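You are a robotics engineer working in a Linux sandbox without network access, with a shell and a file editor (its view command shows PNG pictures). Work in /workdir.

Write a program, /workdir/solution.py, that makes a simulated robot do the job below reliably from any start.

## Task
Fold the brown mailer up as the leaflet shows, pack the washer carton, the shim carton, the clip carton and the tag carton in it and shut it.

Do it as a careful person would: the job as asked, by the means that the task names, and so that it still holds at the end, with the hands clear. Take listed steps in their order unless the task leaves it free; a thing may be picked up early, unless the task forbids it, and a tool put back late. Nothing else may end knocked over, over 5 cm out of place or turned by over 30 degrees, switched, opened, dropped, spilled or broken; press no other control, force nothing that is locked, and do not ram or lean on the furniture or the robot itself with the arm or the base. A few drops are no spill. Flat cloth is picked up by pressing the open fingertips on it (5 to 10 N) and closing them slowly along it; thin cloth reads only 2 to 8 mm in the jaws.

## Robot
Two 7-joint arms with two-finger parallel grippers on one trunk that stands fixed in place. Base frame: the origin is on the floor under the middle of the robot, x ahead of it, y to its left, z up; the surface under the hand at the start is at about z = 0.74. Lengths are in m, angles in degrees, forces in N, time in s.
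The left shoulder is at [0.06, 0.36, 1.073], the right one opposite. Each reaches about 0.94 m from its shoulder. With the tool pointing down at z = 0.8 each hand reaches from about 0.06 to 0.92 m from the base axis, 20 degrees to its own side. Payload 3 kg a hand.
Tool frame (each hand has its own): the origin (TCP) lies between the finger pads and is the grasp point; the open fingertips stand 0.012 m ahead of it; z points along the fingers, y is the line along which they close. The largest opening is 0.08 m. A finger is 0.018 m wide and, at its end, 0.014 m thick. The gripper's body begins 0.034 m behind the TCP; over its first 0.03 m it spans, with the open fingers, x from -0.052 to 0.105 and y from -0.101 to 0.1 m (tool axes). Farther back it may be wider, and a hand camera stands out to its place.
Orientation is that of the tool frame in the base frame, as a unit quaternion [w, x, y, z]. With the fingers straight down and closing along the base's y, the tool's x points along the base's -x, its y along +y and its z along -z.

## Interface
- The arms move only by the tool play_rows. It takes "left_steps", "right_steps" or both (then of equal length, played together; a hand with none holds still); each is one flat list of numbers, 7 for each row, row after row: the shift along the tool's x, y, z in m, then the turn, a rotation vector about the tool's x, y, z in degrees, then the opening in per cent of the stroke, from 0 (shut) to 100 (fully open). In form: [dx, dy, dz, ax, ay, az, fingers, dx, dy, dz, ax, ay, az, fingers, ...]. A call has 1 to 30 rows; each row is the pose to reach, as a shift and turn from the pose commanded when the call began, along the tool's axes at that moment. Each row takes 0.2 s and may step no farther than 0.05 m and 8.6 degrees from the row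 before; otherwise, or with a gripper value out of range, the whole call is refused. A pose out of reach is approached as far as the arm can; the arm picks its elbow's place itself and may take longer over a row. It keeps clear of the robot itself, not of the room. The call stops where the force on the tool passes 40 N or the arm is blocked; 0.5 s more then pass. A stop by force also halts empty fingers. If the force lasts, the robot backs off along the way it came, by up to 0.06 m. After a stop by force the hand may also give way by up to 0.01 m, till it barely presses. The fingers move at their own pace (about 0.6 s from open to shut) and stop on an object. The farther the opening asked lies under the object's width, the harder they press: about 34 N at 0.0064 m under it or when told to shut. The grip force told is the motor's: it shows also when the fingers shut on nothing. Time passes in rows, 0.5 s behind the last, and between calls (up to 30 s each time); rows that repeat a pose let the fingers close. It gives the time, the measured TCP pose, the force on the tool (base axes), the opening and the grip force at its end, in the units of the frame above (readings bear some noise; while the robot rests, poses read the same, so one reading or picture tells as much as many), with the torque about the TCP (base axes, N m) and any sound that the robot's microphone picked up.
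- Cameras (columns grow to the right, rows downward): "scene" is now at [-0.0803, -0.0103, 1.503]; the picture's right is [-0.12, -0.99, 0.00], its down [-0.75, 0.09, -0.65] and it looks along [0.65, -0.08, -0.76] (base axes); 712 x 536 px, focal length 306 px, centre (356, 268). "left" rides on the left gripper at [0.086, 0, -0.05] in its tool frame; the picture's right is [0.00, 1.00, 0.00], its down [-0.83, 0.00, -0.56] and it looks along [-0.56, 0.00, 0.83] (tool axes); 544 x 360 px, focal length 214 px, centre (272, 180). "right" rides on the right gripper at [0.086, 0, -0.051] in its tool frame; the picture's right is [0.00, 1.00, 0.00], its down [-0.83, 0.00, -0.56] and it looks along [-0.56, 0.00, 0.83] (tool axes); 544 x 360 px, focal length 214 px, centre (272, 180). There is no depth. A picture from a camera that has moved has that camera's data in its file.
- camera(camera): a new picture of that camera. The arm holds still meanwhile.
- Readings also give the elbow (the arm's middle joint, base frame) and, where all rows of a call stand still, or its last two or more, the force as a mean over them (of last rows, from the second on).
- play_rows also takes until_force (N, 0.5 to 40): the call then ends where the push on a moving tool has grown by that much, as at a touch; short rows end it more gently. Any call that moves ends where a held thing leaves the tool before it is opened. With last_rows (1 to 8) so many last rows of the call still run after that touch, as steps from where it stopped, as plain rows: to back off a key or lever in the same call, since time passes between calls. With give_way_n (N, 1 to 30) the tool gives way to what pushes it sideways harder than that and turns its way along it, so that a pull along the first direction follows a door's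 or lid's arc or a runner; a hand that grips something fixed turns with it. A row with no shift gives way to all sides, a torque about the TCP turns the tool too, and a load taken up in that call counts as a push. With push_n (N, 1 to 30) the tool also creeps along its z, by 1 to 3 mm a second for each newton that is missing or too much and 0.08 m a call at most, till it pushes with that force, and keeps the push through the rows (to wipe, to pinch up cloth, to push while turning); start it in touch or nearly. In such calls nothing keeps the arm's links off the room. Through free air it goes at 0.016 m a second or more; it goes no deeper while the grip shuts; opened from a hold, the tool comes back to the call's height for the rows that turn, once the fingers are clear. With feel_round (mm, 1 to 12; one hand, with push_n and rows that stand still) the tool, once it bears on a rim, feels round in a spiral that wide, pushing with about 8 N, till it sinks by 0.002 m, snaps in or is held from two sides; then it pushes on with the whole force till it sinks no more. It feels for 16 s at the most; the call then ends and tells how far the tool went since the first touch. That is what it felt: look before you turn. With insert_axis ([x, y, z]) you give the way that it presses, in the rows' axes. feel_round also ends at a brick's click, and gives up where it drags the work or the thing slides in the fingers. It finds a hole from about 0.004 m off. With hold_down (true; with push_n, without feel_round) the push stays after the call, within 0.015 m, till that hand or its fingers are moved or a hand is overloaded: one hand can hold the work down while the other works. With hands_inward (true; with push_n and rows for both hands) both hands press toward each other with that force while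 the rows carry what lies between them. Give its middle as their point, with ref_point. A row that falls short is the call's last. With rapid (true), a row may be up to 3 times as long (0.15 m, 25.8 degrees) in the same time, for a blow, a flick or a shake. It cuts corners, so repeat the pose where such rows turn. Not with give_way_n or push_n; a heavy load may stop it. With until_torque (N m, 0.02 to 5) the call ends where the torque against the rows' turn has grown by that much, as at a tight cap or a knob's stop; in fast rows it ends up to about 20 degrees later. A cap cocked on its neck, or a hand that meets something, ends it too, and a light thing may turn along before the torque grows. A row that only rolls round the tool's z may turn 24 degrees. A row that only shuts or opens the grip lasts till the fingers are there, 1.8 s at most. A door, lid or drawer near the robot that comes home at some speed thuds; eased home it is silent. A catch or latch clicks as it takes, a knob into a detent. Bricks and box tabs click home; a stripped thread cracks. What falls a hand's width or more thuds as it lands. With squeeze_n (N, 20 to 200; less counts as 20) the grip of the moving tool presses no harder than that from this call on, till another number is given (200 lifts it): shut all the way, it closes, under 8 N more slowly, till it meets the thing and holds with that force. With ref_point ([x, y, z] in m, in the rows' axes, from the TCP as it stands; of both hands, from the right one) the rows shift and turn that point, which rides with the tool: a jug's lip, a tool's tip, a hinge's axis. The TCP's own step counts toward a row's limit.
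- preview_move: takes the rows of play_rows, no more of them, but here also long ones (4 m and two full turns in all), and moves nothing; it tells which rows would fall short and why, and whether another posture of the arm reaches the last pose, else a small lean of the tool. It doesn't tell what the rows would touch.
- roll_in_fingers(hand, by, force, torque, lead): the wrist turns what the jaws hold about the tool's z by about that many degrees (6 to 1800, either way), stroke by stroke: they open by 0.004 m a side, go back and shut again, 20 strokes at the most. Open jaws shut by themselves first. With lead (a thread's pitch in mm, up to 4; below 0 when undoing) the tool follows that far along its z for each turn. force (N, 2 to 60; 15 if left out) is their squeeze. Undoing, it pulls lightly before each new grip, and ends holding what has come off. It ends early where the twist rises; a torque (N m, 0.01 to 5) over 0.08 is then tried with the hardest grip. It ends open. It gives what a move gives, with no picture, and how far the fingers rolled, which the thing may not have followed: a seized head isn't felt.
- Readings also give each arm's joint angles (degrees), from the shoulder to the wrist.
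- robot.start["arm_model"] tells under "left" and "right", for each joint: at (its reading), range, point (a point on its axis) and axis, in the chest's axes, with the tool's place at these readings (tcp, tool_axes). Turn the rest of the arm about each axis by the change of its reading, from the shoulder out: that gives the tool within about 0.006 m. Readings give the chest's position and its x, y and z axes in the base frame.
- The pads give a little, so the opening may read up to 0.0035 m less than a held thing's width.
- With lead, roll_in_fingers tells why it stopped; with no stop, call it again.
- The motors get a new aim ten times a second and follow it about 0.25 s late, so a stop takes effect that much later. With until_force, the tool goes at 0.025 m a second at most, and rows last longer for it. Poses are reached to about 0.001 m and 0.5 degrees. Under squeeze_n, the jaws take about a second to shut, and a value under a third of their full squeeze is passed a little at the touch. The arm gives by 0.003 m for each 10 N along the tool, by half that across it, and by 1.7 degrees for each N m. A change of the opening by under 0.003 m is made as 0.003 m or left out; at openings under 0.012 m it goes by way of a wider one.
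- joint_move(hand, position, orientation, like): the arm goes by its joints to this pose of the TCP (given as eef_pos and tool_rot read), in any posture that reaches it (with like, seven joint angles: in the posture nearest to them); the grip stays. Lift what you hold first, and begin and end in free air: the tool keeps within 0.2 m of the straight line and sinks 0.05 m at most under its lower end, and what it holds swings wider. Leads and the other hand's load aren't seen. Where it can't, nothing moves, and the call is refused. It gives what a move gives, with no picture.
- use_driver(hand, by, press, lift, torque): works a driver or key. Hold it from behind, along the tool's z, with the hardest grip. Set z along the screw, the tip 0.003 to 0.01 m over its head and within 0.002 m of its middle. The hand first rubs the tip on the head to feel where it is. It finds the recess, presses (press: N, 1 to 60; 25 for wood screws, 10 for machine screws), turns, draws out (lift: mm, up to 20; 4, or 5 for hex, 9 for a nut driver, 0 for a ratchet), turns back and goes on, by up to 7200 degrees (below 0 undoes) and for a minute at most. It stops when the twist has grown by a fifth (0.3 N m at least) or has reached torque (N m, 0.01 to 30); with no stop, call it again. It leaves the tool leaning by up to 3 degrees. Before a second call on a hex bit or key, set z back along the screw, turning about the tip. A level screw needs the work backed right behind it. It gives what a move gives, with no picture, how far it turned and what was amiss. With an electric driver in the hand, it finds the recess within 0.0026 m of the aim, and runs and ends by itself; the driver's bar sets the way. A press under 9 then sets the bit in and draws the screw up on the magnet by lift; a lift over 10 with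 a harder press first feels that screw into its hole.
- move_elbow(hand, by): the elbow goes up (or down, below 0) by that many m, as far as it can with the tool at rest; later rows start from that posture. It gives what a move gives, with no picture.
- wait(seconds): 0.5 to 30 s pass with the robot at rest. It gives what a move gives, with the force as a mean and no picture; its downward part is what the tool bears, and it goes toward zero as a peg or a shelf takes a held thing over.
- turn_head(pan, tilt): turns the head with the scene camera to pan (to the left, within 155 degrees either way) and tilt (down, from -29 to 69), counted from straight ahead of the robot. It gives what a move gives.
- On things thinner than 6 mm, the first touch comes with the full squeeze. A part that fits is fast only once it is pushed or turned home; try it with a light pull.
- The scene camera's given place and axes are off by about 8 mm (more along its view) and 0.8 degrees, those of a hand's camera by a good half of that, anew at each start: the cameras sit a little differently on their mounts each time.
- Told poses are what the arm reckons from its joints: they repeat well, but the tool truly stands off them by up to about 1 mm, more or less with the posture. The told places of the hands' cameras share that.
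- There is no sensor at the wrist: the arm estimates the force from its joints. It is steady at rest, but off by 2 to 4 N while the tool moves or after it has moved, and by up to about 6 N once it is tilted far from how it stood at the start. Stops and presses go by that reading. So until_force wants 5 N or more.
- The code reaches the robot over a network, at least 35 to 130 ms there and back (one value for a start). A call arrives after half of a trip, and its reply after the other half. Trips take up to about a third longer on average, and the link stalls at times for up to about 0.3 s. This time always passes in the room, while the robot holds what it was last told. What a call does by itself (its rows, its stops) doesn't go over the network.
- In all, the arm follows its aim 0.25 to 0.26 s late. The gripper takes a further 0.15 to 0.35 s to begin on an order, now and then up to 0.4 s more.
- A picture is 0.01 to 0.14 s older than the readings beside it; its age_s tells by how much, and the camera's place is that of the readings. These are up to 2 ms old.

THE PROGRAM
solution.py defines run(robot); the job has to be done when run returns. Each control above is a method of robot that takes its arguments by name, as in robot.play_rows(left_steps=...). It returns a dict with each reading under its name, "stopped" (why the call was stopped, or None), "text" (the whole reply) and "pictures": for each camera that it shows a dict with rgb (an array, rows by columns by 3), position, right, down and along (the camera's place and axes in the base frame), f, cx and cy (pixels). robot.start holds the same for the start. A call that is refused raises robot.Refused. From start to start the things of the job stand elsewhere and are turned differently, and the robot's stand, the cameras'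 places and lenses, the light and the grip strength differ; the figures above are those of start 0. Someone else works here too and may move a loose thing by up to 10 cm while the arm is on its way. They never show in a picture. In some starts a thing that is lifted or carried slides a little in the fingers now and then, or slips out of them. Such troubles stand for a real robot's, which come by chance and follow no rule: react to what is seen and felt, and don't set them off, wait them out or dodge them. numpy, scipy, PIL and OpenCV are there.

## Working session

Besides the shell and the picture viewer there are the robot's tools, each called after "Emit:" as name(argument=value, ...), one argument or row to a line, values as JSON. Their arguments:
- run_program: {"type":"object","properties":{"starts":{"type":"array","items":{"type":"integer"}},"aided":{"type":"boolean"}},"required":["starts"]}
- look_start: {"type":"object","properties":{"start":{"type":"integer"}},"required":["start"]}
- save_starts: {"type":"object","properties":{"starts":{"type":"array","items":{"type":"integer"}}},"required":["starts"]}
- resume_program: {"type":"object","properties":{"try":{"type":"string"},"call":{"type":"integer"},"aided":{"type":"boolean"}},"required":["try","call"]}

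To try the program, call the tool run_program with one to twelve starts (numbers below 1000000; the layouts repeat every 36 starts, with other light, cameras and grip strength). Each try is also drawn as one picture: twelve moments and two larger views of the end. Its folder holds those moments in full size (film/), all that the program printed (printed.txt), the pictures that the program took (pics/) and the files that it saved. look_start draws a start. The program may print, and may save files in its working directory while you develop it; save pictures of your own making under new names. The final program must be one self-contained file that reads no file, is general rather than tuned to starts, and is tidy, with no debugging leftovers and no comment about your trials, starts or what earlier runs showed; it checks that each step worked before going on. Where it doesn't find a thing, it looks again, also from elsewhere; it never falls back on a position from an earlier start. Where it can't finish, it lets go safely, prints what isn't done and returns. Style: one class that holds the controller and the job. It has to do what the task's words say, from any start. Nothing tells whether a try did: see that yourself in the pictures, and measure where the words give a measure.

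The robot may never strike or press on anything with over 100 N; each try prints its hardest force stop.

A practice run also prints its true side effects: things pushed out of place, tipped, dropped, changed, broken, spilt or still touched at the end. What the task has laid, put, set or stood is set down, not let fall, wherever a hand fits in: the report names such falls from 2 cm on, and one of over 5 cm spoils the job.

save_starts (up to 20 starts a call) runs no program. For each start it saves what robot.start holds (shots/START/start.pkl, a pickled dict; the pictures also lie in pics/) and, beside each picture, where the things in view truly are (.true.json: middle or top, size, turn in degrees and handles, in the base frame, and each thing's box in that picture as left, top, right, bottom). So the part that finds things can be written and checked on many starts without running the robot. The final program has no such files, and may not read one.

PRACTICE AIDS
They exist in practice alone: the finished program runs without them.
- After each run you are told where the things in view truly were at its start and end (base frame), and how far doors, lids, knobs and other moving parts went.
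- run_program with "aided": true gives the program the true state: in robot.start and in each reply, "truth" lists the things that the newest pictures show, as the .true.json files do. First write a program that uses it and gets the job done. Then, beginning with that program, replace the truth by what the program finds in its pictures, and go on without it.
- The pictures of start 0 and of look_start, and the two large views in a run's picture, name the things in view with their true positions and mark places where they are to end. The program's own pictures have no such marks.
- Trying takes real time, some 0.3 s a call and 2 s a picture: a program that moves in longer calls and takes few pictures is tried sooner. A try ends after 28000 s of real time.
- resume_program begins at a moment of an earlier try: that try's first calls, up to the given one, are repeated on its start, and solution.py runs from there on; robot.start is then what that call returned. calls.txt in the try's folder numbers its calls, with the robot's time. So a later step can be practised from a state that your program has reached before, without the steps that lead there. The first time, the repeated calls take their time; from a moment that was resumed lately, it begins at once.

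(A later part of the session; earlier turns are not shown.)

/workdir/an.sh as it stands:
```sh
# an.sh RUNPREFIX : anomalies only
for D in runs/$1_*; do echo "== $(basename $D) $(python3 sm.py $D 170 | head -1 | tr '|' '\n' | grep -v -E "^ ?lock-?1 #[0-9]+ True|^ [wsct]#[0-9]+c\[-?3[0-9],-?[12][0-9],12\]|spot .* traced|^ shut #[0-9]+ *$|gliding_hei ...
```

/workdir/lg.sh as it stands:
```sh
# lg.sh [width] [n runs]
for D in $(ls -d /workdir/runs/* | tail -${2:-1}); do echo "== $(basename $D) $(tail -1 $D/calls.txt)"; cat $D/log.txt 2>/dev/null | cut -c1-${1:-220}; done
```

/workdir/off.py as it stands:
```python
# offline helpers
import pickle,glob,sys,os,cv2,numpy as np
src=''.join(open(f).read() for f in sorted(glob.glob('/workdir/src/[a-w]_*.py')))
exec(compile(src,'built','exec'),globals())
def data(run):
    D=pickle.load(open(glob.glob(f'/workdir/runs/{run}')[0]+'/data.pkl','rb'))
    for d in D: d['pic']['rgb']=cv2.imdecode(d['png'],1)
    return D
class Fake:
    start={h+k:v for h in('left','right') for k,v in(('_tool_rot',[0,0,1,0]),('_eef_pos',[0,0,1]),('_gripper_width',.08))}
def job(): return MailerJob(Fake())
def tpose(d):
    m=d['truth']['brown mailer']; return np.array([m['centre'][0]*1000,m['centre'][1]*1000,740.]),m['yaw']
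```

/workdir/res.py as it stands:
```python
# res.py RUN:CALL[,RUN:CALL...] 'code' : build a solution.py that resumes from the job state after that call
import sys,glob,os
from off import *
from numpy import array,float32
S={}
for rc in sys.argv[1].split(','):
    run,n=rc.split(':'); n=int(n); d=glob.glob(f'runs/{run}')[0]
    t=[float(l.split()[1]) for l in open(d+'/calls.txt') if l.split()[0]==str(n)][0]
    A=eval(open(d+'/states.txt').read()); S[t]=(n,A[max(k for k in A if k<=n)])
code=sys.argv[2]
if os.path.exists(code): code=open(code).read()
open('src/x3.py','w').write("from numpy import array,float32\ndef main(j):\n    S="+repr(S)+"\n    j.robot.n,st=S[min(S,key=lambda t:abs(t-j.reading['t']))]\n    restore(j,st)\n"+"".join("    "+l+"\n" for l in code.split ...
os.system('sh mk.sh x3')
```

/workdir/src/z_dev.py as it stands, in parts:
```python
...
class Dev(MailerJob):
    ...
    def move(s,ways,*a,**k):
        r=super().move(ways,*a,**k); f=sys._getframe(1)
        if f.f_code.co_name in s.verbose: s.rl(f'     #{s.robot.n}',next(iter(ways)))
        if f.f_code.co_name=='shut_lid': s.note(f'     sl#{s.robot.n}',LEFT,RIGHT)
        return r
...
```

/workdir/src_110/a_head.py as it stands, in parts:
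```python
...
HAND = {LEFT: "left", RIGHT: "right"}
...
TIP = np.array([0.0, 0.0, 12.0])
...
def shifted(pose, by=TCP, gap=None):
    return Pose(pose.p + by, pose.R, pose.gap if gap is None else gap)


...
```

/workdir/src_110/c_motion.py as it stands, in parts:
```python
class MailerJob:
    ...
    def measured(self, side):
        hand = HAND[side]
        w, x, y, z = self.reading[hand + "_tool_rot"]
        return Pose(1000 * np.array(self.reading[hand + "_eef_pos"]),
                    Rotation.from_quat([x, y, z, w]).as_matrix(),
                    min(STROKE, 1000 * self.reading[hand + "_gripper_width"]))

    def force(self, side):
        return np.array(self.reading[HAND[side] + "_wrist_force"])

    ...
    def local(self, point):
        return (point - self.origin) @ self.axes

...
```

```bash
cd /workdir
rm -rf src_110; cp -r src src_110; cat lk2.py; python3 lk2.py 110 | cut -c1-200; grep -n -B14 -A1 "^Setback" runs/110_start210/log.txt | cut -c1-130 | grep -v Setback
```

```text
import glob,re,sys
for r in sorted(sum((glob.glob(f'runs/{p}*') for p in sys.argv[1:]),[])):
    rows=[]; out=[]
    for l in open(r+'/log.txt').read().split('\n'):
        m=re.match(r'\s+#\d+ \[(.*?)\] tab u(\S+) w(\S+) tip\[(.*?)\] g(\S+) F\[(.*?)\] G(\S+) H\[(.*?)\]',l)
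        if m: rows.append([eval('['+x+']') for x in m.groups()])
        m=re.match(r'\d+ #\d+ lock_side\[(-?1)\]->(\w+)',l); sb='Setback' in l and 'lock_side' in l
        if m or sb:
            out.append(f"{m.group(2)[0] if m else 'STOP'} n{len(rows)} G{max(x[6][0] for x in rows):.0f} Fz{max(x[5][2] for x in rows)}"); rows=[]
    print(r[5:],' | '.join(out))
110_start203 T n15 G34 Fz14 | T n15 G35 Fz17
110_start204 T n23 G28 Fz17 | T n15 G29 Fz22
110_start205 T n27 G23 Fz14 | T n15 G23 Fz19
110_start206 F n30 G35 Fz18 | T n15 G36 Fz20 | STOP n19 G35 Fz15 | T n15 G36 Fz19
110_start207 T n11 G29 Fz20 | T n11 G29 Fz22
110_start208 T n15 G23 Fz16 | T n11 G22 Fz21
110_start209 T n15 G44 Fz19 | T n11 G43 Fz21
110_start210 STOP n6 G30 Fz6 | T n15 G30 Fz16 | T n23 G30 Fz19
110_start211 T n15 G23 Fz16 | T n11 G22 Fz21
110_start212 T n11 G38 Fz18 | T n11 G38 Fz17
110_start213 T n15 G38 Fz20 | T n15 G37 Fz16
110_start214 T n15 G36 Fz18 | T n15 G36 Fz18
30-   locate 0.4 bare/agree 0/71 err[0.5, -0.2] 0.5
31-   read back ear+=90/90
32-   read front ear+=90/90
33-STAGE 3 True #134
34-   locate 0.5 bare/agree 0/71 err[1.1, -0.3] 0.5
35-259 #143 raise_side[1]->None hold[-1.0, -59.8, 51.1] | m[-1, 1, 2] -1 t0 bw=87 fw=89 lbe=-31 rfe=89
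36-   read side+=42/83
37-     #151 [90.3, 99.0, 48.4] tab u56.6 w9.4 tip[82.4, 24.8] g36.3 F[-2, 3, 2] G0.0 H[0, -2, 0]
38-     #152 [90.3, 98.9, 60.2] tab u68.3 w3.6 tip[87.9, 25.4] g28.5 F[-2, 1, 1] G3.3 H[0, -2, 0]
39-     #153 [90.4, 69.9, 110.2] tab u91.5 w3.0 tip[94.9, 27.5] g11.4 F[1, 0, 5] G29.9 H[-2, -2, 0]
40-     #154 [90.2, 65.5, 114.3] tab u91.4 w3.5 tip[94.2, 27.0] g9.0 F[0, 1, 2] G24.9 H[-1, -2, 0]
41-     #155 [89.5, 71.0, 103.5] tab u85.3 w3.3 tip[93.5, 25.0] g14.4 F[-2, 0, 0] G0.8 H[1, -2, 2]
42-     #156 [89.5, 71.0, 103.5] tab u85.3 w3.3 tip[93.5, 21.9] g14.4 F[-2, -1, 6] G0.9 H[2, -2, 0]
43-   note #157 lock_side: {'stopped in row 1 (right hand)': 'the force on the tool passed its limit at 40 N (the readings are fro
45-   locate 1.7 bare/agree 0/35 err[0.2, -0.7] -0.2
```

```bash
cd /workdir; awk '/read side\+/{f=1} f' runs/110_start206/log.txt | awk 'NR<=48' | cut -c1-125; echo ...; grep -B12 "^Setback" runs/110_start206/log.txt | cut -c1-125
```

```text
   read side+=42/83
     #168 [90.3, 99.3, 48.5] tab u57.0 w9.1 tip[81.7, 25.4] g36.5 F[-2, -1, 1] G0.6 H[1, 2, 0]
     #169 [90.3, 99.3, 59.6] tab u68.1 w3.6 tip[87.5, 25.8] g29.8 F[-3, -1, 0] G0.9 H[2, 2, 0]
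     #170 [90.4, 71.3, 108.8] tab u91.5 w2.8 tip[94.3, 27.4] g11.1 F[1, -1, 4] G34.7 H[-3, 1, -2]
     #171 [90.3, 63.0, 116.8] tab u91.5 w3.7 tip[93.7, 27.2] g9.0 F[0, -1, 4] G34.8 H[0, 2, -2]
     #172 [89.5, 70.9, 103.6] tab u85.3 w3.3 tip[93.9, 26.2] g14.5 F[-3, -2, 1] G1.8 H[2, 2, 0]
     #173 [89.5, 71.0, 103.5] tab u85.3 w3.3 tip[93.3, 23.4] g14.3 F[-2, -4, 11] G1.1 H[3, 2, -2]
     #174 [90.0, 70.4, 109.7] tab u91.5 w2.9 tip[93.3, 22.8] g9.0 F[0, -3, 10] G35.0 H[0, 2, -3]
     #175 [89.9, 69.7, 109.1] tab u90.1 w3.1 tip[93.6, 22.3] g13.0 F[1, -4, 13] G0.0 H[1, 3, -4]
     #176 [89.9, 69.3, 109.4] tab u90.0 w3.1 tip[94.7, 25.6] g13.2 F[0, 0, 0] G0.1 H[-1, 1, 2]
     #177 [89.9, 69.4, 109.3] tab u90.0 w3.1 tip[94.1, 22.7] g13.2 F[1, -3, 11] G0.8 H[0, 3, -1]
     #178 [90.0, 69.6, 110.5] tab u91.6 w3.0 tip[93.5, 22.6] g9.0 F[-1, -3, 12] G34.9 H[2, 2, -1]
     #179 [89.9, 69.7, 109.0] tab u90.0 w3.1 tip[93.3, 22.5] g13.0 F[0, -1, 14] G0.1 H[1, 2, -1]
     #180 [89.9, 69.3, 109.3] tab u89.9 w3.1 tip[94.5, 26.0] g13.2 F[0, 1, 0] G0.2 H[1, 1, 2]
     #181 [89.9, 69.4, 109.2] tab u89.9 w3.1 tip[94.2, 22.8] g13.2 F[1, -2, 9] G0.1 H[0, 1, -1]
     #182 [90.0, 69.5, 110.6] tab u91.6 w3.1 tip[93.8, 22.9] g9.0 F[-2, -1, 6] G35.1 H[1, 2, -1]
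     #183 [89.9, 69.7, 108.9] tab u89.9 w3.1 tip[93.7, 22.6] g13.0 F[0, -3, 11] G0.0 H[2, 4, -3]
     #184 [89.9, 69.4, 109.2] tab u89.9 w3.1 tip[94.5, 25.7] g13.2 F[-1, 1, -1] G0.5 H[0, 2, 0]
     #185 [90.1, 69.5, 109.1] tab u89.9 w3.1 tip[93.8, 22.4] g13.0 F[2, -3, 13] G0.0 H[0, 3, -2]
     #186 [90.3, 70.3, 109.8] tab u91.5 w2.9 tip[93.3, 22.5] g9.2 F[-1, 0, 13] G34.6 H[2, 2, -3]
     #187 [89.9, 69.7, 109.1] tab u90.1 w3.1 tip[93.2, 22.4] g13.2 F[0, -2, 16] G0.1 H[1, 2, -2]
     #188 [89.9, 69.3, 109.4] tab u90.0 w3.1 tip[94.6, 25.9] g13.2 F[0, 1, -1] G0.0 H[0, 1, 1]
     #189 [89.9, 69.6, 109.1] tab u90.0 w3.1 tip[94.2, 22.4] g13.2 F[1, -2, 9] G0.0 H[0, 2, -1]
     #190 [90.2, 69.7, 110.4] tab u91.5 w3.0 tip[93.4, 22.9] g9.0 F[0, -2, 9] G34.9 H[2, 3, -2]
     #191 [89.9, 69.7, 109.0] tab u90.0 w3.1 tip[93.4, 22.5] g13.0 F[2, -4, 14] G0.0 H[2, 3, -3]
     #192 [89.9, 69.3, 109.3] tab u89.9 w3.1 tip[94.7, 25.9] g13.2 F[0, 1, 0] G0.1 H[-1, 0, 0]
     #193 [89.9, 69.7, 108.9] tab u89.9 w3.1 tip[93.9, 22.4] g13.0 F[1, -4, 14] G0.1 H[0, 1, -2]
     #194 [90.1, 70.0, 110.1] tab u91.5 w3.0 tip[93.3, 22.4] g9.0 F[0, -2, 16] G34.8 H[0, 1, -1]
     #195 [89.8, 69.8, 108.9] tab u90.0 w3.1 tip[93.4, 22.3] g13.0 F[0, -2, 18] G0.1 H[0, 2, -2]
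     #196 [89.9, 69.3, 109.4] tab u90.0 w3.1 tip[94.6, 25.9] g13.2 F[-2, 1, 0] G0.7 H[0, 1, 1]
     #198 [89.9, 69.4, 109.2] tab u89.9 w3.1 tip[185.8, 140.1] g25.2 F[-1, 1, 0] G0.1 H[-1, 1, 0]
362 #198 lock_side[1]->False hold[-1.0, -62.2, 54.4] | m[-1, -1, 3] 0 t1 bw=86 fw=89 lbe=-32 rbe=90 riw=109 row=90 rwt=69
   read side+=93/90
     #205 [87.7, 70.5, 80.8] tab u61.1 w12.3 tip[82.9, 23.7] g37.0 F[-1, -1, 0] G0.2 H[0, 1, 0]
     #206 [88.5, 73.6, 87.8] tab u71.0 w6.6 tip[88.4, 24.5] g30.0 F[-1, 0, 0] G0.3 H[0, 1, 0]
     #207 [90.4, 67.1, 112.9] tab u91.5 w3.3 tip[95.3, 25.8] g11.3 F[-1, -1, 2] G35.1 H[0, 2, -3]
     #208 [90.4, 60.2, 119.4] tab u91.5 w4.0 tip[93.9, 25.6] g8.8 F[-3, 0, 3] G35.9 H[2, 2, -1]
     #209 [89.6, 69.9, 105.9] tab u86.8 w3.3 tip[93.8, 25.0] g14.3 F[-3, -1, 0] G1.1 H[2, 2, -1]
     #210 [89.7, 70.0, 105.8] tab u86.8 w3.2 tip[93.6, 22.6] g14.3 F[-2, -5, 12] G1.1 H[3, 3, -4]
     #211 [90.2, 70.1, 110.0] tab u91.5 w3.0 tip[93.2, 22.4] g9.2 F[-2, -4, 12] G34.7 H[1, 2, -5]
     #212 [89.8, 69.7, 108.9] tab u89.9 w3.1 tip[93.3, 22.3] g13.2 F[0, -2, 15] G0.1 H[0, 1, -4]
     #213 [89.9, 69.4, 109.2] tab u89.9 w3.1 tip[94.5, 24.6] g13.2 F[-1, 0, 0] G0.1 H[0, 0, 0]
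     #214 [89.9, 69.7, 108.9] tab u89.9 w3.1 tip[93.8, 22.4] g13.2 F[1, -5, 13] G0.1 H[0, 1, -2]
     #215 [90.3, 69.5, 110.5] tab u91.4 w3.0 tip[93.0, 22.3] g9.2 F[0, -6, 20] G34.8 H[-1, 0, 2]
   note #216 lock_side: {'heard': 'click, click'}
     #216 [89.7, 87.4, 93.0] tab u91.5 w1.0 tip[92.9, 20.6] g13.2 F[-1, -4, 15] G0.1 H[1, 3, -2]
     #217 [89.7, 90.8, 89.6] tab u91.4 w0.5 tip[92.7, 20.2] g13.2 F[-1, -5, 20] G0.1 H[1, 3, -2]
     #218 [89.6, 89.8, 89.6] tab u90.3 w0.7 tip[94.6, 24.6] g13.2 F[-1, -2, 0] G0.0 H[0, 1, 1]
...
     #273 [89.9, 69.3, 109.4] tab u90.0 w3.1 tip[-94.7, 25.6] g13.2 F[0, 1, -1] G0.1 H[0, 0, 0]
     #274 [89.9, 69.5, 109.2] tab u90.0 w3.1 tip[-94.3, 22.0] g13.2 F[-3, -3, 9] G0.1 H[0, 1, -2]
     #275 [90.0, 70.7, 109.4] tab u91.5 w2.9 tip[-93.7, 22.0] g9.2 F[-2, -1, 9] G34.8 H[-1, 1, -2]
     #276 [89.9, 69.7, 109.0] tab u90.0 w3.1 tip[-93.6, 21.9] g13.2 F[-1, -3, 15] G0.0 H[0, 1, -2]
     #277 [89.9, 69.3, 109.3] tab u89.9 w3.1 tip[-94.9, 25.5] g13.2 F[0, 1, 0] G0.1 H[0, 0, 0]
     #278 [89.9, 69.5, 109.1] tab u89.9 w3.1 tip[-94.5, 22.2] g13.2 F[-3, -1, 7] G0.0 H[0, 1, -2]
     #279 [90.0, 70.9, 109.2] tab u91.5 w2.9 tip[-93.8, 22.1] g9.2 F[-1, 0, 7] G35.0 H[-1, 1, -2]
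     #280 [89.9, 69.6, 109.1] tab u90.0 w3.1 tip[-93.8, 22.1] g13.2 F[0, -1, 12] G0.0 H[-1, 1, -2]
     #281 [89.9, 69.3, 109.3] tab u89.9 w3.1 tip[-94.5, 25.2] g13.2 F[1, 2, 0] G0.0 H[0, 0, 0]
     #282 [89.9, 69.6, 109.0] tab u89.9 w3.1 tip[-94.1, 22.1] g13.2 F[-2, -1, 12] G0.0 H[0, 1, -2]
     #283 [90.0, 71.3, 108.8] tab u91.5 w2.8 tip[-93.3, 22.0] g9.2 F[-1, 1, 13] G35.3 H[-1, 1, -2]
   note #284 lock_side: {'stopped in row 3 (left hand)': 'the force on the tool passed its limit at 40 N (the readings are fr
Setback: stopped in row 3 (left hand): the force on the tool passed its limit at 40 N (the readings are from after the stop);
```

```bash
cd /workdir; for s in 204 205 210; do echo == $s; grep -E "^ +#[0-9]+ \[|click|lock_side" runs/110_start$s/log.txt | awk '/lock_side\[/{print; next} {print}' | grep -E "u(89\.[89]|90\.[01]) w3\.[0-2] tip\[-?9[0-9.]+, 2[4-6]|click|lock_side\[" | cut -c1-100; done
```

```text
== 204
     #162 [89.9, 69.3, 109.4] tab u90.0 w3.1 tip[95.0, 24.0] g13.4 F[-2, 0, -1] G0.8 H[2, 0, 0]
     #166 [89.9, 69.4, 109.4] tab u90.1 w3.1 tip[94.8, 24.4] g13.2 F[0, 1, 0] G0.1 H[0, 0, 1]
     #170 [89.9, 69.3, 109.3] tab u89.9 w3.1 tip[95.0, 24.8] g13.2 F[0, 0, 0] G0.5 H[2, 1, 1]
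   note #173 lock_side: {'heard': 'click, click'}
342 #177 lock_side[1]->True hold[-1.0, -59.2, 53.2] | m[-2, 1, 4] -0 t1 bw=88 fw=89 lbe=-31 riw=89 r
   note #239 lock_side: {'heard': 'click, click'}
470 #243 lock_side[-1]->True hold[1.0, 69.9, 52.0] | m[0, 1, 2] 0 t0 bw=89 fw=90 low=90 lwt=88 rbe=9
== 205
   note #202 lock_side: {'heard': 'click, click'}
386 #206 lock_side[1]->True hold[-1.0, -58.7, 52.7] | m[0, 0, 2] -0 t0 bw=88 fw=90 lbe=-33 riw=91 ro
   note #262 lock_side: {'heard': 'click, click'}
509 #266 lock_side[-1]->True hold[1.0, 68.5, 53.4] | m[0, 0, 2] -0 t0 bw=90 fw=90 low=90 lwt=89 rbe=
== 210
     #181 [89.9, 69.4, 109.3] tab u90.0 w3.1 tip[94.0, 25.2] g13.2 F[-1, 2, -1] G0.0 H[-1, 2, 4]
   note #184 lock_side: {'heard': 'click, click'}
338 #188 lock_side[1]->True hold[-1.0, -59.8, 52.0] | m[-1, 1, 2] 0 t0 bw=88 fw=90 lbe=-31 riw=91 ro
     #251 [89.9, 69.4, 109.3] tab u90.0 w3.1 tip[-94.7, 25.0] g13.2 F[1, -2, 0] G0.1 H[2, -1, 3]
     #255 [89.9, 69.4, 109.3] tab u90.0 w3.1 tip[-94.5, 24.6] g13.2 F[-1, 0, 0] G0.0 H[1, 0, 2]
   note #258 lock_side: {'heard': 'click, click'}
473 #262 lock_side[-1]->True hold[1.0, 68.4, 53.9] | m[-1, -1, 2] -0 t0 bw=89 fw=90 lbe=90 liw=92 lo
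```

```bash
cd /workdir; grep -E "^ +#(19[0-9]|18[0-9]|17[5-9]|20[0-3]) \[" runs/110_start205/log.txt | cut -c1-105
cat > r6.txt <<'EOF'
self=j
side=min(HAND,key=lambda h:self.measured(h).p[2]+(1000 if self.hold and h==self.hold[0] else 0))
self.goal={h:shifted(self.measured(h),gap=13 if h==side else 0) for h in HAND}
self.verbose=('main',); self.sounds=''
g=self.goal[side]; w0=self.local(g.p+g.R@TIP)[2]
for w in (20,18,16,14,12,11,10,9):
    self.move({side:shifted(g,(w-w0)*Z)},step=2,dwell=3)
    if self.sounds.count('click')>=2 or self.force(side)[2]>33: break
self.move({side:g},step=3,dwell=2)
EOF
python3 res.py 110_start206:176,110_start206:273,110_start204:162,110_start210:251 r6.txt
```

```text
     #179 [90.3, 99.2, 46.0] tab u54.6 w10.7 tip[81.9, 25.4] g36.7 F[-1, -1, 2] G0.6 H[-1, -1, 0]
     #180 [90.4, 99.1, 58.3] tab u66.5 w4.2 tip[88.1, 25.1] g30.4 F[-1, 0, -2] G1.7 H[-3, -1, 0]
     #181 [90.4, 70.2, 109.9] tab u91.5 w2.9 tip[96.3, 27.1] g11.6 F[0, -3, 4] G23.3 H[-4, -1, -1]
     #182 [90.2, 68.0, 111.9] tab u91.4 w3.2 tip[95.2, 26.6] g9.2 F[-1, -4, 2] G18.2 H[-4, 0, -1]
     #183 [89.3, 73.9, 98.1] tab u82.4 w3.4 tip[94.2, 25.3] g15.5 F[-5, -3, -2] G2.9 H[1, -2, 0]
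     #184 [89.3, 73.9, 98.2] tab u82.5 w3.3 tip[93.5, 21.7] g15.8 F[-2, -4, 6] G3.7 H[2, 0, -2]
     #185 [89.3, 73.1, 99.7] tab u83.3 w3.3 tip[93.6, 21.8] g14.8 F[-2, -4, 6] G21.5 H[1, 0, -2]
     #186 [89.4, 73.0, 99.9] tab u83.4 w3.3 tip[93.4, 21.8] g15.1 F[-2, -3, 10] G5.4 H[1, -1, -2]
     #187 [89.4, 72.8, 100.1] tab u83.4 w3.3 tip[94.3, 24.9] g15.0 F[-3, -1, -4] G1.8 H[1, -2, 2]
     #188 [89.4, 72.8, 100.0] tab u83.3 w3.3 tip[93.5, 21.7] g15.0 F[-2, -4, 8] G2.1 H[1, 1, -1]
     #189 [89.4, 71.9, 101.9] tab u84.5 w3.3 tip[93.8, 21.6] g13.9 F[-1, -2, 7] G22.7 H[0, 1, -1]
     #190 [89.5, 71.6, 102.3] tab u84.6 w3.3 tip[93.7, 21.7] g14.1 F[-1, -4, 11] G2.8 H[-1, 1, -1]
     #191 [89.5, 71.3, 102.7] tab u84.7 w3.3 tip[94.6, 25.4] g14.5 F[0, -2, -1] G0.7 H[0, 0, -1]
     #192 [89.5, 71.6, 102.3] tab u84.6 w3.3 tip[94.0, 21.9] g14.5 F[-3, -5, 4] G0.9 H[1, 0, -4]
     #193 [89.5, 71.0, 103.5] tab u85.3 w3.3 tip[94.1, 21.7] g13.4 F[0, -4, 4] G22.8 H[-1, 1, -3]
     #194 [89.6, 70.1, 105.5] tab u86.5 w3.3 tip[94.3, 22.0] g12.4 F[0, -1, 7] G23.1 H[-2, 0, -2]
     #195 [89.6, 69.9, 106.0] tab u86.9 w3.2 tip[94.9, 25.4] g14.5 F[-1, 0, -2] G0.1 H[-1, -1, -2]
     #196 [89.8, 70.2, 105.7] tab u86.9 w3.2 tip[93.9, 22.1] g14.5 F[0, -4, 10] G0.1 H[-2, 0, -4]
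     #197 [89.8, 69.7, 107.6] tab u88.4 w3.1 tip[94.4, 21.9] g11.1 F[0, -3, 7] G22.9 H[-2, 0, -2]
     #198 [90.2, 69.4, 109.0] tab u89.7 w3.1 tip[93.8, 22.0] g13.4 F[2, -5, 14] G0.0 H[-3, 1, -3]
     #199 [89.8, 69.6, 108.7] tab u89.5 w3.1 tip[94.3, 25.1] g13.4 F[-1, -1, -1] G0.0 H[-2, -2, -1]
     #200 [89.8, 69.8, 108.5] tab u89.5 w3.1 tip[94.4, 22.1] g13.4 F[-2, -6, 8] G0.1 H[-2, 0, -1]
     #201 [90.0, 76.3, 104.0] tab u91.5 w2.3 tip[94.9, 21.9] g9.4 F[1, -3, 7] G22.9 H[-3, -1, 0]
     #202 [90.2, 86.5, 93.5] tab u91.0 w1.0 tip[93.8, 20.2] g13.4 F[-1, -2, 8] G0.1 H[-1, -1, 1]
     #203 [90.4, 89.2, 91.2] tab u91.5 w0.7 tip[93.3, 19.8] g13.4 F[-1, -4, 14] G0.0 H[-1, 0, 0]
```

Emit:
resume_program(
  try="110_start206",
  call=176,
  aided=true,
)

```text
start 206: the program ran to its end; ended at 333 s after 9 calls; force stops 0; side effects: mailer front is still touched; mailer right inner is still touched; picture: runs/111_start206/film.png
truly, at the start (base frame, m): brown mailer middle [0.504, 0.07, 0.741], turned -55.0 degrees; washer carton middle [0.517, 0.354, 0.749], turned 26.0 degrees; brown mailer inside top [0.507, 0.072, 0.743], turned -55.0 degrees; shim carton middle [0.65, 0.313, 0.749], turned -147.0 degrees; clip carton middle [0.745, -0.228, 0.749], turned -52.0 degrees; tag carton middle [0.476, -0.269, 0.749], turned -178.0 degrees; brown mailer right inner wall middle [0.617, -0.094, 0.741], turned to 0.0 degrees (shut 90.0, open 0.0); brown mailer right wall top middle [0.597, -0.066, 0.741], turned to 0.0 degrees (shut 90.0, open 0.0); brown mailer right outer wall middle [0.578, -0.037, 0.741], turned to -0.0 degrees (shut 90.0, open 0.0); brown mailer right front ear middle [0.499, -0.081, 0.741], turned to -0.0 degrees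 (shut 90.0, open 0.0); brown mailer right back ear middle [0.646, 0.021, 0.741], turned to 0.0 degrees (shut 90.0, open 0.0); heel block middle [0.648, -0.37, 0.75], turned -90.0 degrees; brown mailer left back ear middle [0.508, 0.22, 0.741], turned to 0.0 degrees (shut 90.0, open 0.0); brown mailer left lid wing middle [0.589, 0.263, 0.741], turned to 0.0 degrees (shut 90.0, open 0.0); brown mailer left outer wall middle [0.43, 0.177, 0.741], turned to -0.0 degrees (shut 90.0, open 0.0); brown mailer left wall top middle [0.41, 0.205, 0.741], turned to 0.0 degrees (shut 90.0, open 0.0)
truly, at the end (base frame, m): brown mailer middle [0.443, 0.037, 0.743], turned -90.0 degrees; washer carton middle [0.518, 0.368, 0.749], turned 0.0 degrees; brown mailer inside top [0.447, 0.037, 0.745], turned -90.0 degrees; shim carton middle [0.653, 0.333, 0.749], turned 180.0 degrees; clip carton middle [0.745, -0.228, 0.749], turned -52.0 degrees; tag carton middle [0.568, -0.293, 0.749], turned -179.0 degrees; brown mailer right outer wall middle [0.443, -0.062, 0.774], turned to 89.9 degrees (shut 90.0, open 0.0); brown mailer right inner wall middle [0.443, -0.055, 0.777], turned to 109.0 degrees (shut 90.0, open 0.0); brown mailer right wall top middle [0.443, -0.059, 0.807], turned to 69.5 degrees (shut 90.0, open 0.0); brown mailer right back ear middle [0.477, -0.059, 0.774], turned to 89.6 degrees (shut 90.0, open 0.0); brown mailer right front ear middle [0.41, -0.058, 0.774], turned to 89.6 degrees (shut 90.0, open 0.0); brown mailer left front ear middle [0.385, 0.158, 0.776], turned to 0.0 degrees (shut 90.0, open 0.0); brown mailer front wall middle [0.384, 0.037, 0.776], turned to 89.2 degrees (shut 90.0, open 0.0); brown mailer left outer wall middle [0.444, 0.167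, 0.745], turned to 0.6 degrees (shut 90.0, open 0.0); brown mailer back wall middle [0.505, 0.036, 0.774], turned to 86.6 degrees (shut 90.0, open 0.0); brown mailer right lid wing middle [0.526, -0.075, 0.859], turned to 0.2 degrees (shut 90.0, open 0.0)
truly, parts that move: brown mailer right inner wall turns from 90 (shut) to 0 (open) degrees: 0 at the start, 0 to 116.8 on the way, 109 at the end; brown mailer right wall top turns from 90 (shut) to 0 (open) degrees: 0 at the start, 0 to 99.3 on the way, 69.5 at the end; brown mailer right outer wall turns from 90 (shut) to 0 (open) degrees: -0 at the start, -0 to 90.4 on the way, 89.9 at the end; brown mailer right front ear turns from 90 (shut) to 0 (open) degrees: -0 at the start, -0 to 152.9 on the way, 89.6 at the end; brown mailer right back ear turns from 90 (shut) to 0 (open) degrees: 0 at the start, -67.2 to 154 on the way, 89.6 at the end; brown mailer left back ear turns from 90 (shut) to 0 (open) degrees: 0 at the start, -38.3 to 0.2 on the way, -32.3 at the end; brown mailer left lid wing turns from 90 (shut) to 0 (open) degrees: 0 at the start, 0 to 0.7 on the way, 0.7 at the end; brown mailer left outer wall turns from 90 (shut) to 0 (open) degrees: -0 at the start, -0.6 to 0.7 on the way, 0.6 at the end
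```

Emit:
resume_program(
  try="110_start204",
  call=162,
  aided=true,
)

```text
start 204: the program ran to its end; ended at 327 s after 9 calls; force stops 0; side effects: mailer front is still touched; mailer right inner is still touched; picture: runs/112_start204/film.png
truly, at the start (base frame, m): brown mailer middle [0.584, 0.023, 0.741], turned -96.0 degrees; washer carton middle [0.776, 0.284, 0.749], turned -120.0 degrees; brown mailer inside top [0.588, 0.023, 0.743], turned -96.0 degrees; shim carton middle [0.516, 0.339, 0.749], turned -71.0 degrees; clip carton middle [0.459, -0.188, 0.749], turned 147.0 degrees; tag carton middle [0.723, -0.21, 0.749], turned 169.0 degrees; brown mailer left inner wall middle [0.603, 0.222, 0.741], turned to 0.0 degrees (shut 90.0, open 0.0); brown mailer left wall top middle [0.599, 0.187, 0.741], turned to 0.0 degrees (shut 90.0, open 0.0); brown mailer left outer wall middle [0.596, 0.153, 0.741], turned to -0.0 degrees (shut 90.0, open 0.0); brown mailer left front ear middle [0.506, 0.152, 0.741], turned to -0.0 degrees (shut 90.0, open 0.0); brown mailer left back ear middle [0.684, 0.135, 0.741], turned to 0.0 degrees (shut 90.0, open 0.0); brown mailer right wall top middle [0.568, -0.141, 0.741], turned to 0.0 degrees (shut 90.0, open 0.0); brown mailer right outer wall middle [0.571, -0.106, 0.741], turned to -0.0 degrees (shut 90.0, open 0.0); brown mailer right inner wall middle [0.564, -0.175, 0.741], turned to 0.0 degrees (shut 90.0, open 0.0); brown mailer right front ear middle [0.483, -0.089, 0.741], turned to -0.0 degrees (shut 90.0, open 0.0); brown mailer right back ear middle [0.661, -0.106, 0.741], turned to 0.0 degrees (shut 90.0, open 0.0)
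truly, at the end (base frame, m): brown mailer middle [0.499, 0.031, 0.744], turned -90.0 degrees; washer carton middle [0.776, 0.284, 0.749], turned -120.0 degrees; brown mailer inside top [0.503, 0.031, 0.745], turned -90.0 degrees; shim carton middle [0.518, 0.364, 0.749], turned 0.0 degrees; clip carton middle [0.473, -0.296, 0.749], turned -180.0 degrees; tag carton middle [0.723, -0.21, 0.749], turned 169.0 degrees; brown mailer right outer wall middle [0.5, -0.068, 0.774], turned to 89.9 degrees (shut 90.0, open 0.0); brown mailer right inner wall middle [0.5, -0.061, 0.777], turned to 109.2 degrees (shut 90.0, open 0.0); brown mailer right wall top middle [0.501, -0.066, 0.807], turned to 69.4 degrees (shut 90.0, open 0.0); brown mailer right front ear middle [0.467, -0.065, 0.774], turned to 89.6 degrees (shut 90.0, open 0.0); brown mailer right back ear middle [0.535, -0.065, 0.774], turned to 89.6 degrees (shut 90.0, open 0.0); brown mailer front wall middle [0.44, 0.03, 0.776], turned to 88.8 degrees (shut 90.0, open 0.0); brown mailer left front ear middle [0.44, 0.151, 0.777], turned to 0.2 degrees (shut 90.0, open 0.0); brown mailer left outer wall middle [0.499, 0.161, 0.746], turned to 0.4 degrees (shut 90.0, open 0.0); brown mailer back wall middle [0.561, 0.03, 0.775], turned to 86.1 degrees (shut 90.0, open 0.0); brown mailer right lid wing middle [0.586, -0.081, 0.858], turned to 0.3 degrees (shut 90.0, open 0.0)
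truly, parts that move: brown mailer left inner wall turns from 90 (shut) to 0 (open) degrees: 0 at the start, 0 to 0 on the way, -0 at the end; brown mailer left wall top turns from 90 (shut) to 0 (open) degrees: 0 at the start, 0 to 0 on the way, -0 at the end; brown mailer left outer wall turns from 90 (shut) to 0 (open) degrees: -0 at the start, -0.6 to 0.4 on the way, 0.4 at the end; brown mailer left front ear turns from 90 (shut) to 0 (open) degrees: -0 at the start, -0 to 0.2 on the way, 0.2 at the end; brown mailer left back ear turns from 90 (shut) to 0 (open) degrees: 0 at the start, -37.4 to 0.1 on the way, -31 at the end; brown mailer right wall top turns from 90 (shut) to 0 (open) degrees: 0 at the start, 0 to 99 on the way, 69.4 at the end; brown mailer right outer wall turns from 90 (shut) to 0 (open) degrees: -0 at the start, -0 to 90.4 on the way, 89.9 at the end; brown mailer right inner wall turns from 90 (shut) to 0 (open) degrees: 0 at the start, 0 to 112.2 on the way, 109.2 at the end
```

```bash
cd /workdir; sh lg.sh 120 2
```

```text
== 111_start206 185 332.9 s play_rows
     #177 [89.9, 69.3, 109.3] tab u89.9 w3.1 tip[94.2, 22.9] g13.2 F[1, -1, 6] G0.2 H[-1, 1, 0]
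     #178 [89.9, 69.4, 109.3] tab u90.0 w3.1 tip[94.3, 22.7] g13.2 F[0, -2, 10] G0.1 H[0, 2, -1]
     #179 [89.9, 69.4, 109.3] tab u90.0 w3.1 tip[94.2, 22.5] g13.2 F[1, -4, 14] G0.6 H[0, 2, -1]
     #180 [89.9, 69.8, 108.9] tab u90.0 w3.0 tip[93.9, 22.5] g13.0 F[2, -5, 20] G0.1 H[0, 3, -2]
     #181 [90.0, 69.7, 108.9] tab u89.9 w3.0 tip[93.6, 22.4] g13.0 F[3, -4, 24] G0.1 H[0, 3, -2]
     #182 [90.4, 69.3, 109.3] tab u89.9 w3.0 tip[92.8, 22.3] g13.0 F[4, -5, 26] G0.1 H[-1, 3, -2]
     #183 [90.4, 69.3, 109.2] tab u89.8 w3.0 tip[92.8, 22.3] g13.0 F[3, -5, 29] G0.0 H[-1, 3, -2]
     #184 [90.4, 69.4, 109.1] tab u89.8 w3.0 tip[92.6, 22.3] g13.0 F[4, -6, 31] G0.2 H[-1, 3, -2]
     #185 [89.9, 69.5, 109.0] tab u89.8 w3.1 tip[94.5, 25.9] g13.0 F[0, 1, 0] G0.1 H[0, 0, 0]
== 112_start204 171 326.7 s play_rows
     #163 [89.9, 69.3, 109.4] tab u90.0 w3.1 tip[94.6, 23.0] g13.2 F[0, -2, 5] G0.2 H[1, 0, -1]
     #164 [89.9, 69.3, 109.4] tab u90.0 w3.1 tip[94.5, 22.6] g13.4 F[1, -3, 9] G0.4 H[1, 1, -2]
     #165 [89.9, 69.4, 109.3] tab u90.0 w3.1 tip[94.4, 22.1] g13.4 F[0, -5, 13] G0.7 H[2, 2, -3]
     #166 [89.9, 69.4, 109.3] tab u90.0 w3.1 tip[94.2, 22.0] g13.4 F[1, -5, 18] G0.9 H[2, 2, -3]
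     #167 [89.9, 69.4, 109.2] tab u89.9 w3.1 tip[94.0, 22.0] g13.2 F[2, -7, 23] G0.1 H[2, 2, -4]
     #168 [89.9, 69.4, 109.2] tab u89.9 w3.1 tip[93.9, 22.0] g13.2 F[2, -6, 23] G0.5 H[2, 2, -3]
     #169 [89.9, 69.5, 109.2] tab u90.0 w3.1 tip[93.6, 22.0] g13.2 F[2, -7, 25] G0.3 H[1, 2, -4]
     #170 [89.9, 69.9, 108.8] tab u90.0 w3.0 tip[93.4, 21.9] g13.2 F[3, -6, 27] G0.1 H[1, 3, -4]
     #171 [89.9, 69.4, 109.2] tab u89.9 w3.1 tip[94.9, 24.9] g13.2 F[0, 0, 0] G0.1 H[1, -1, 1]
```

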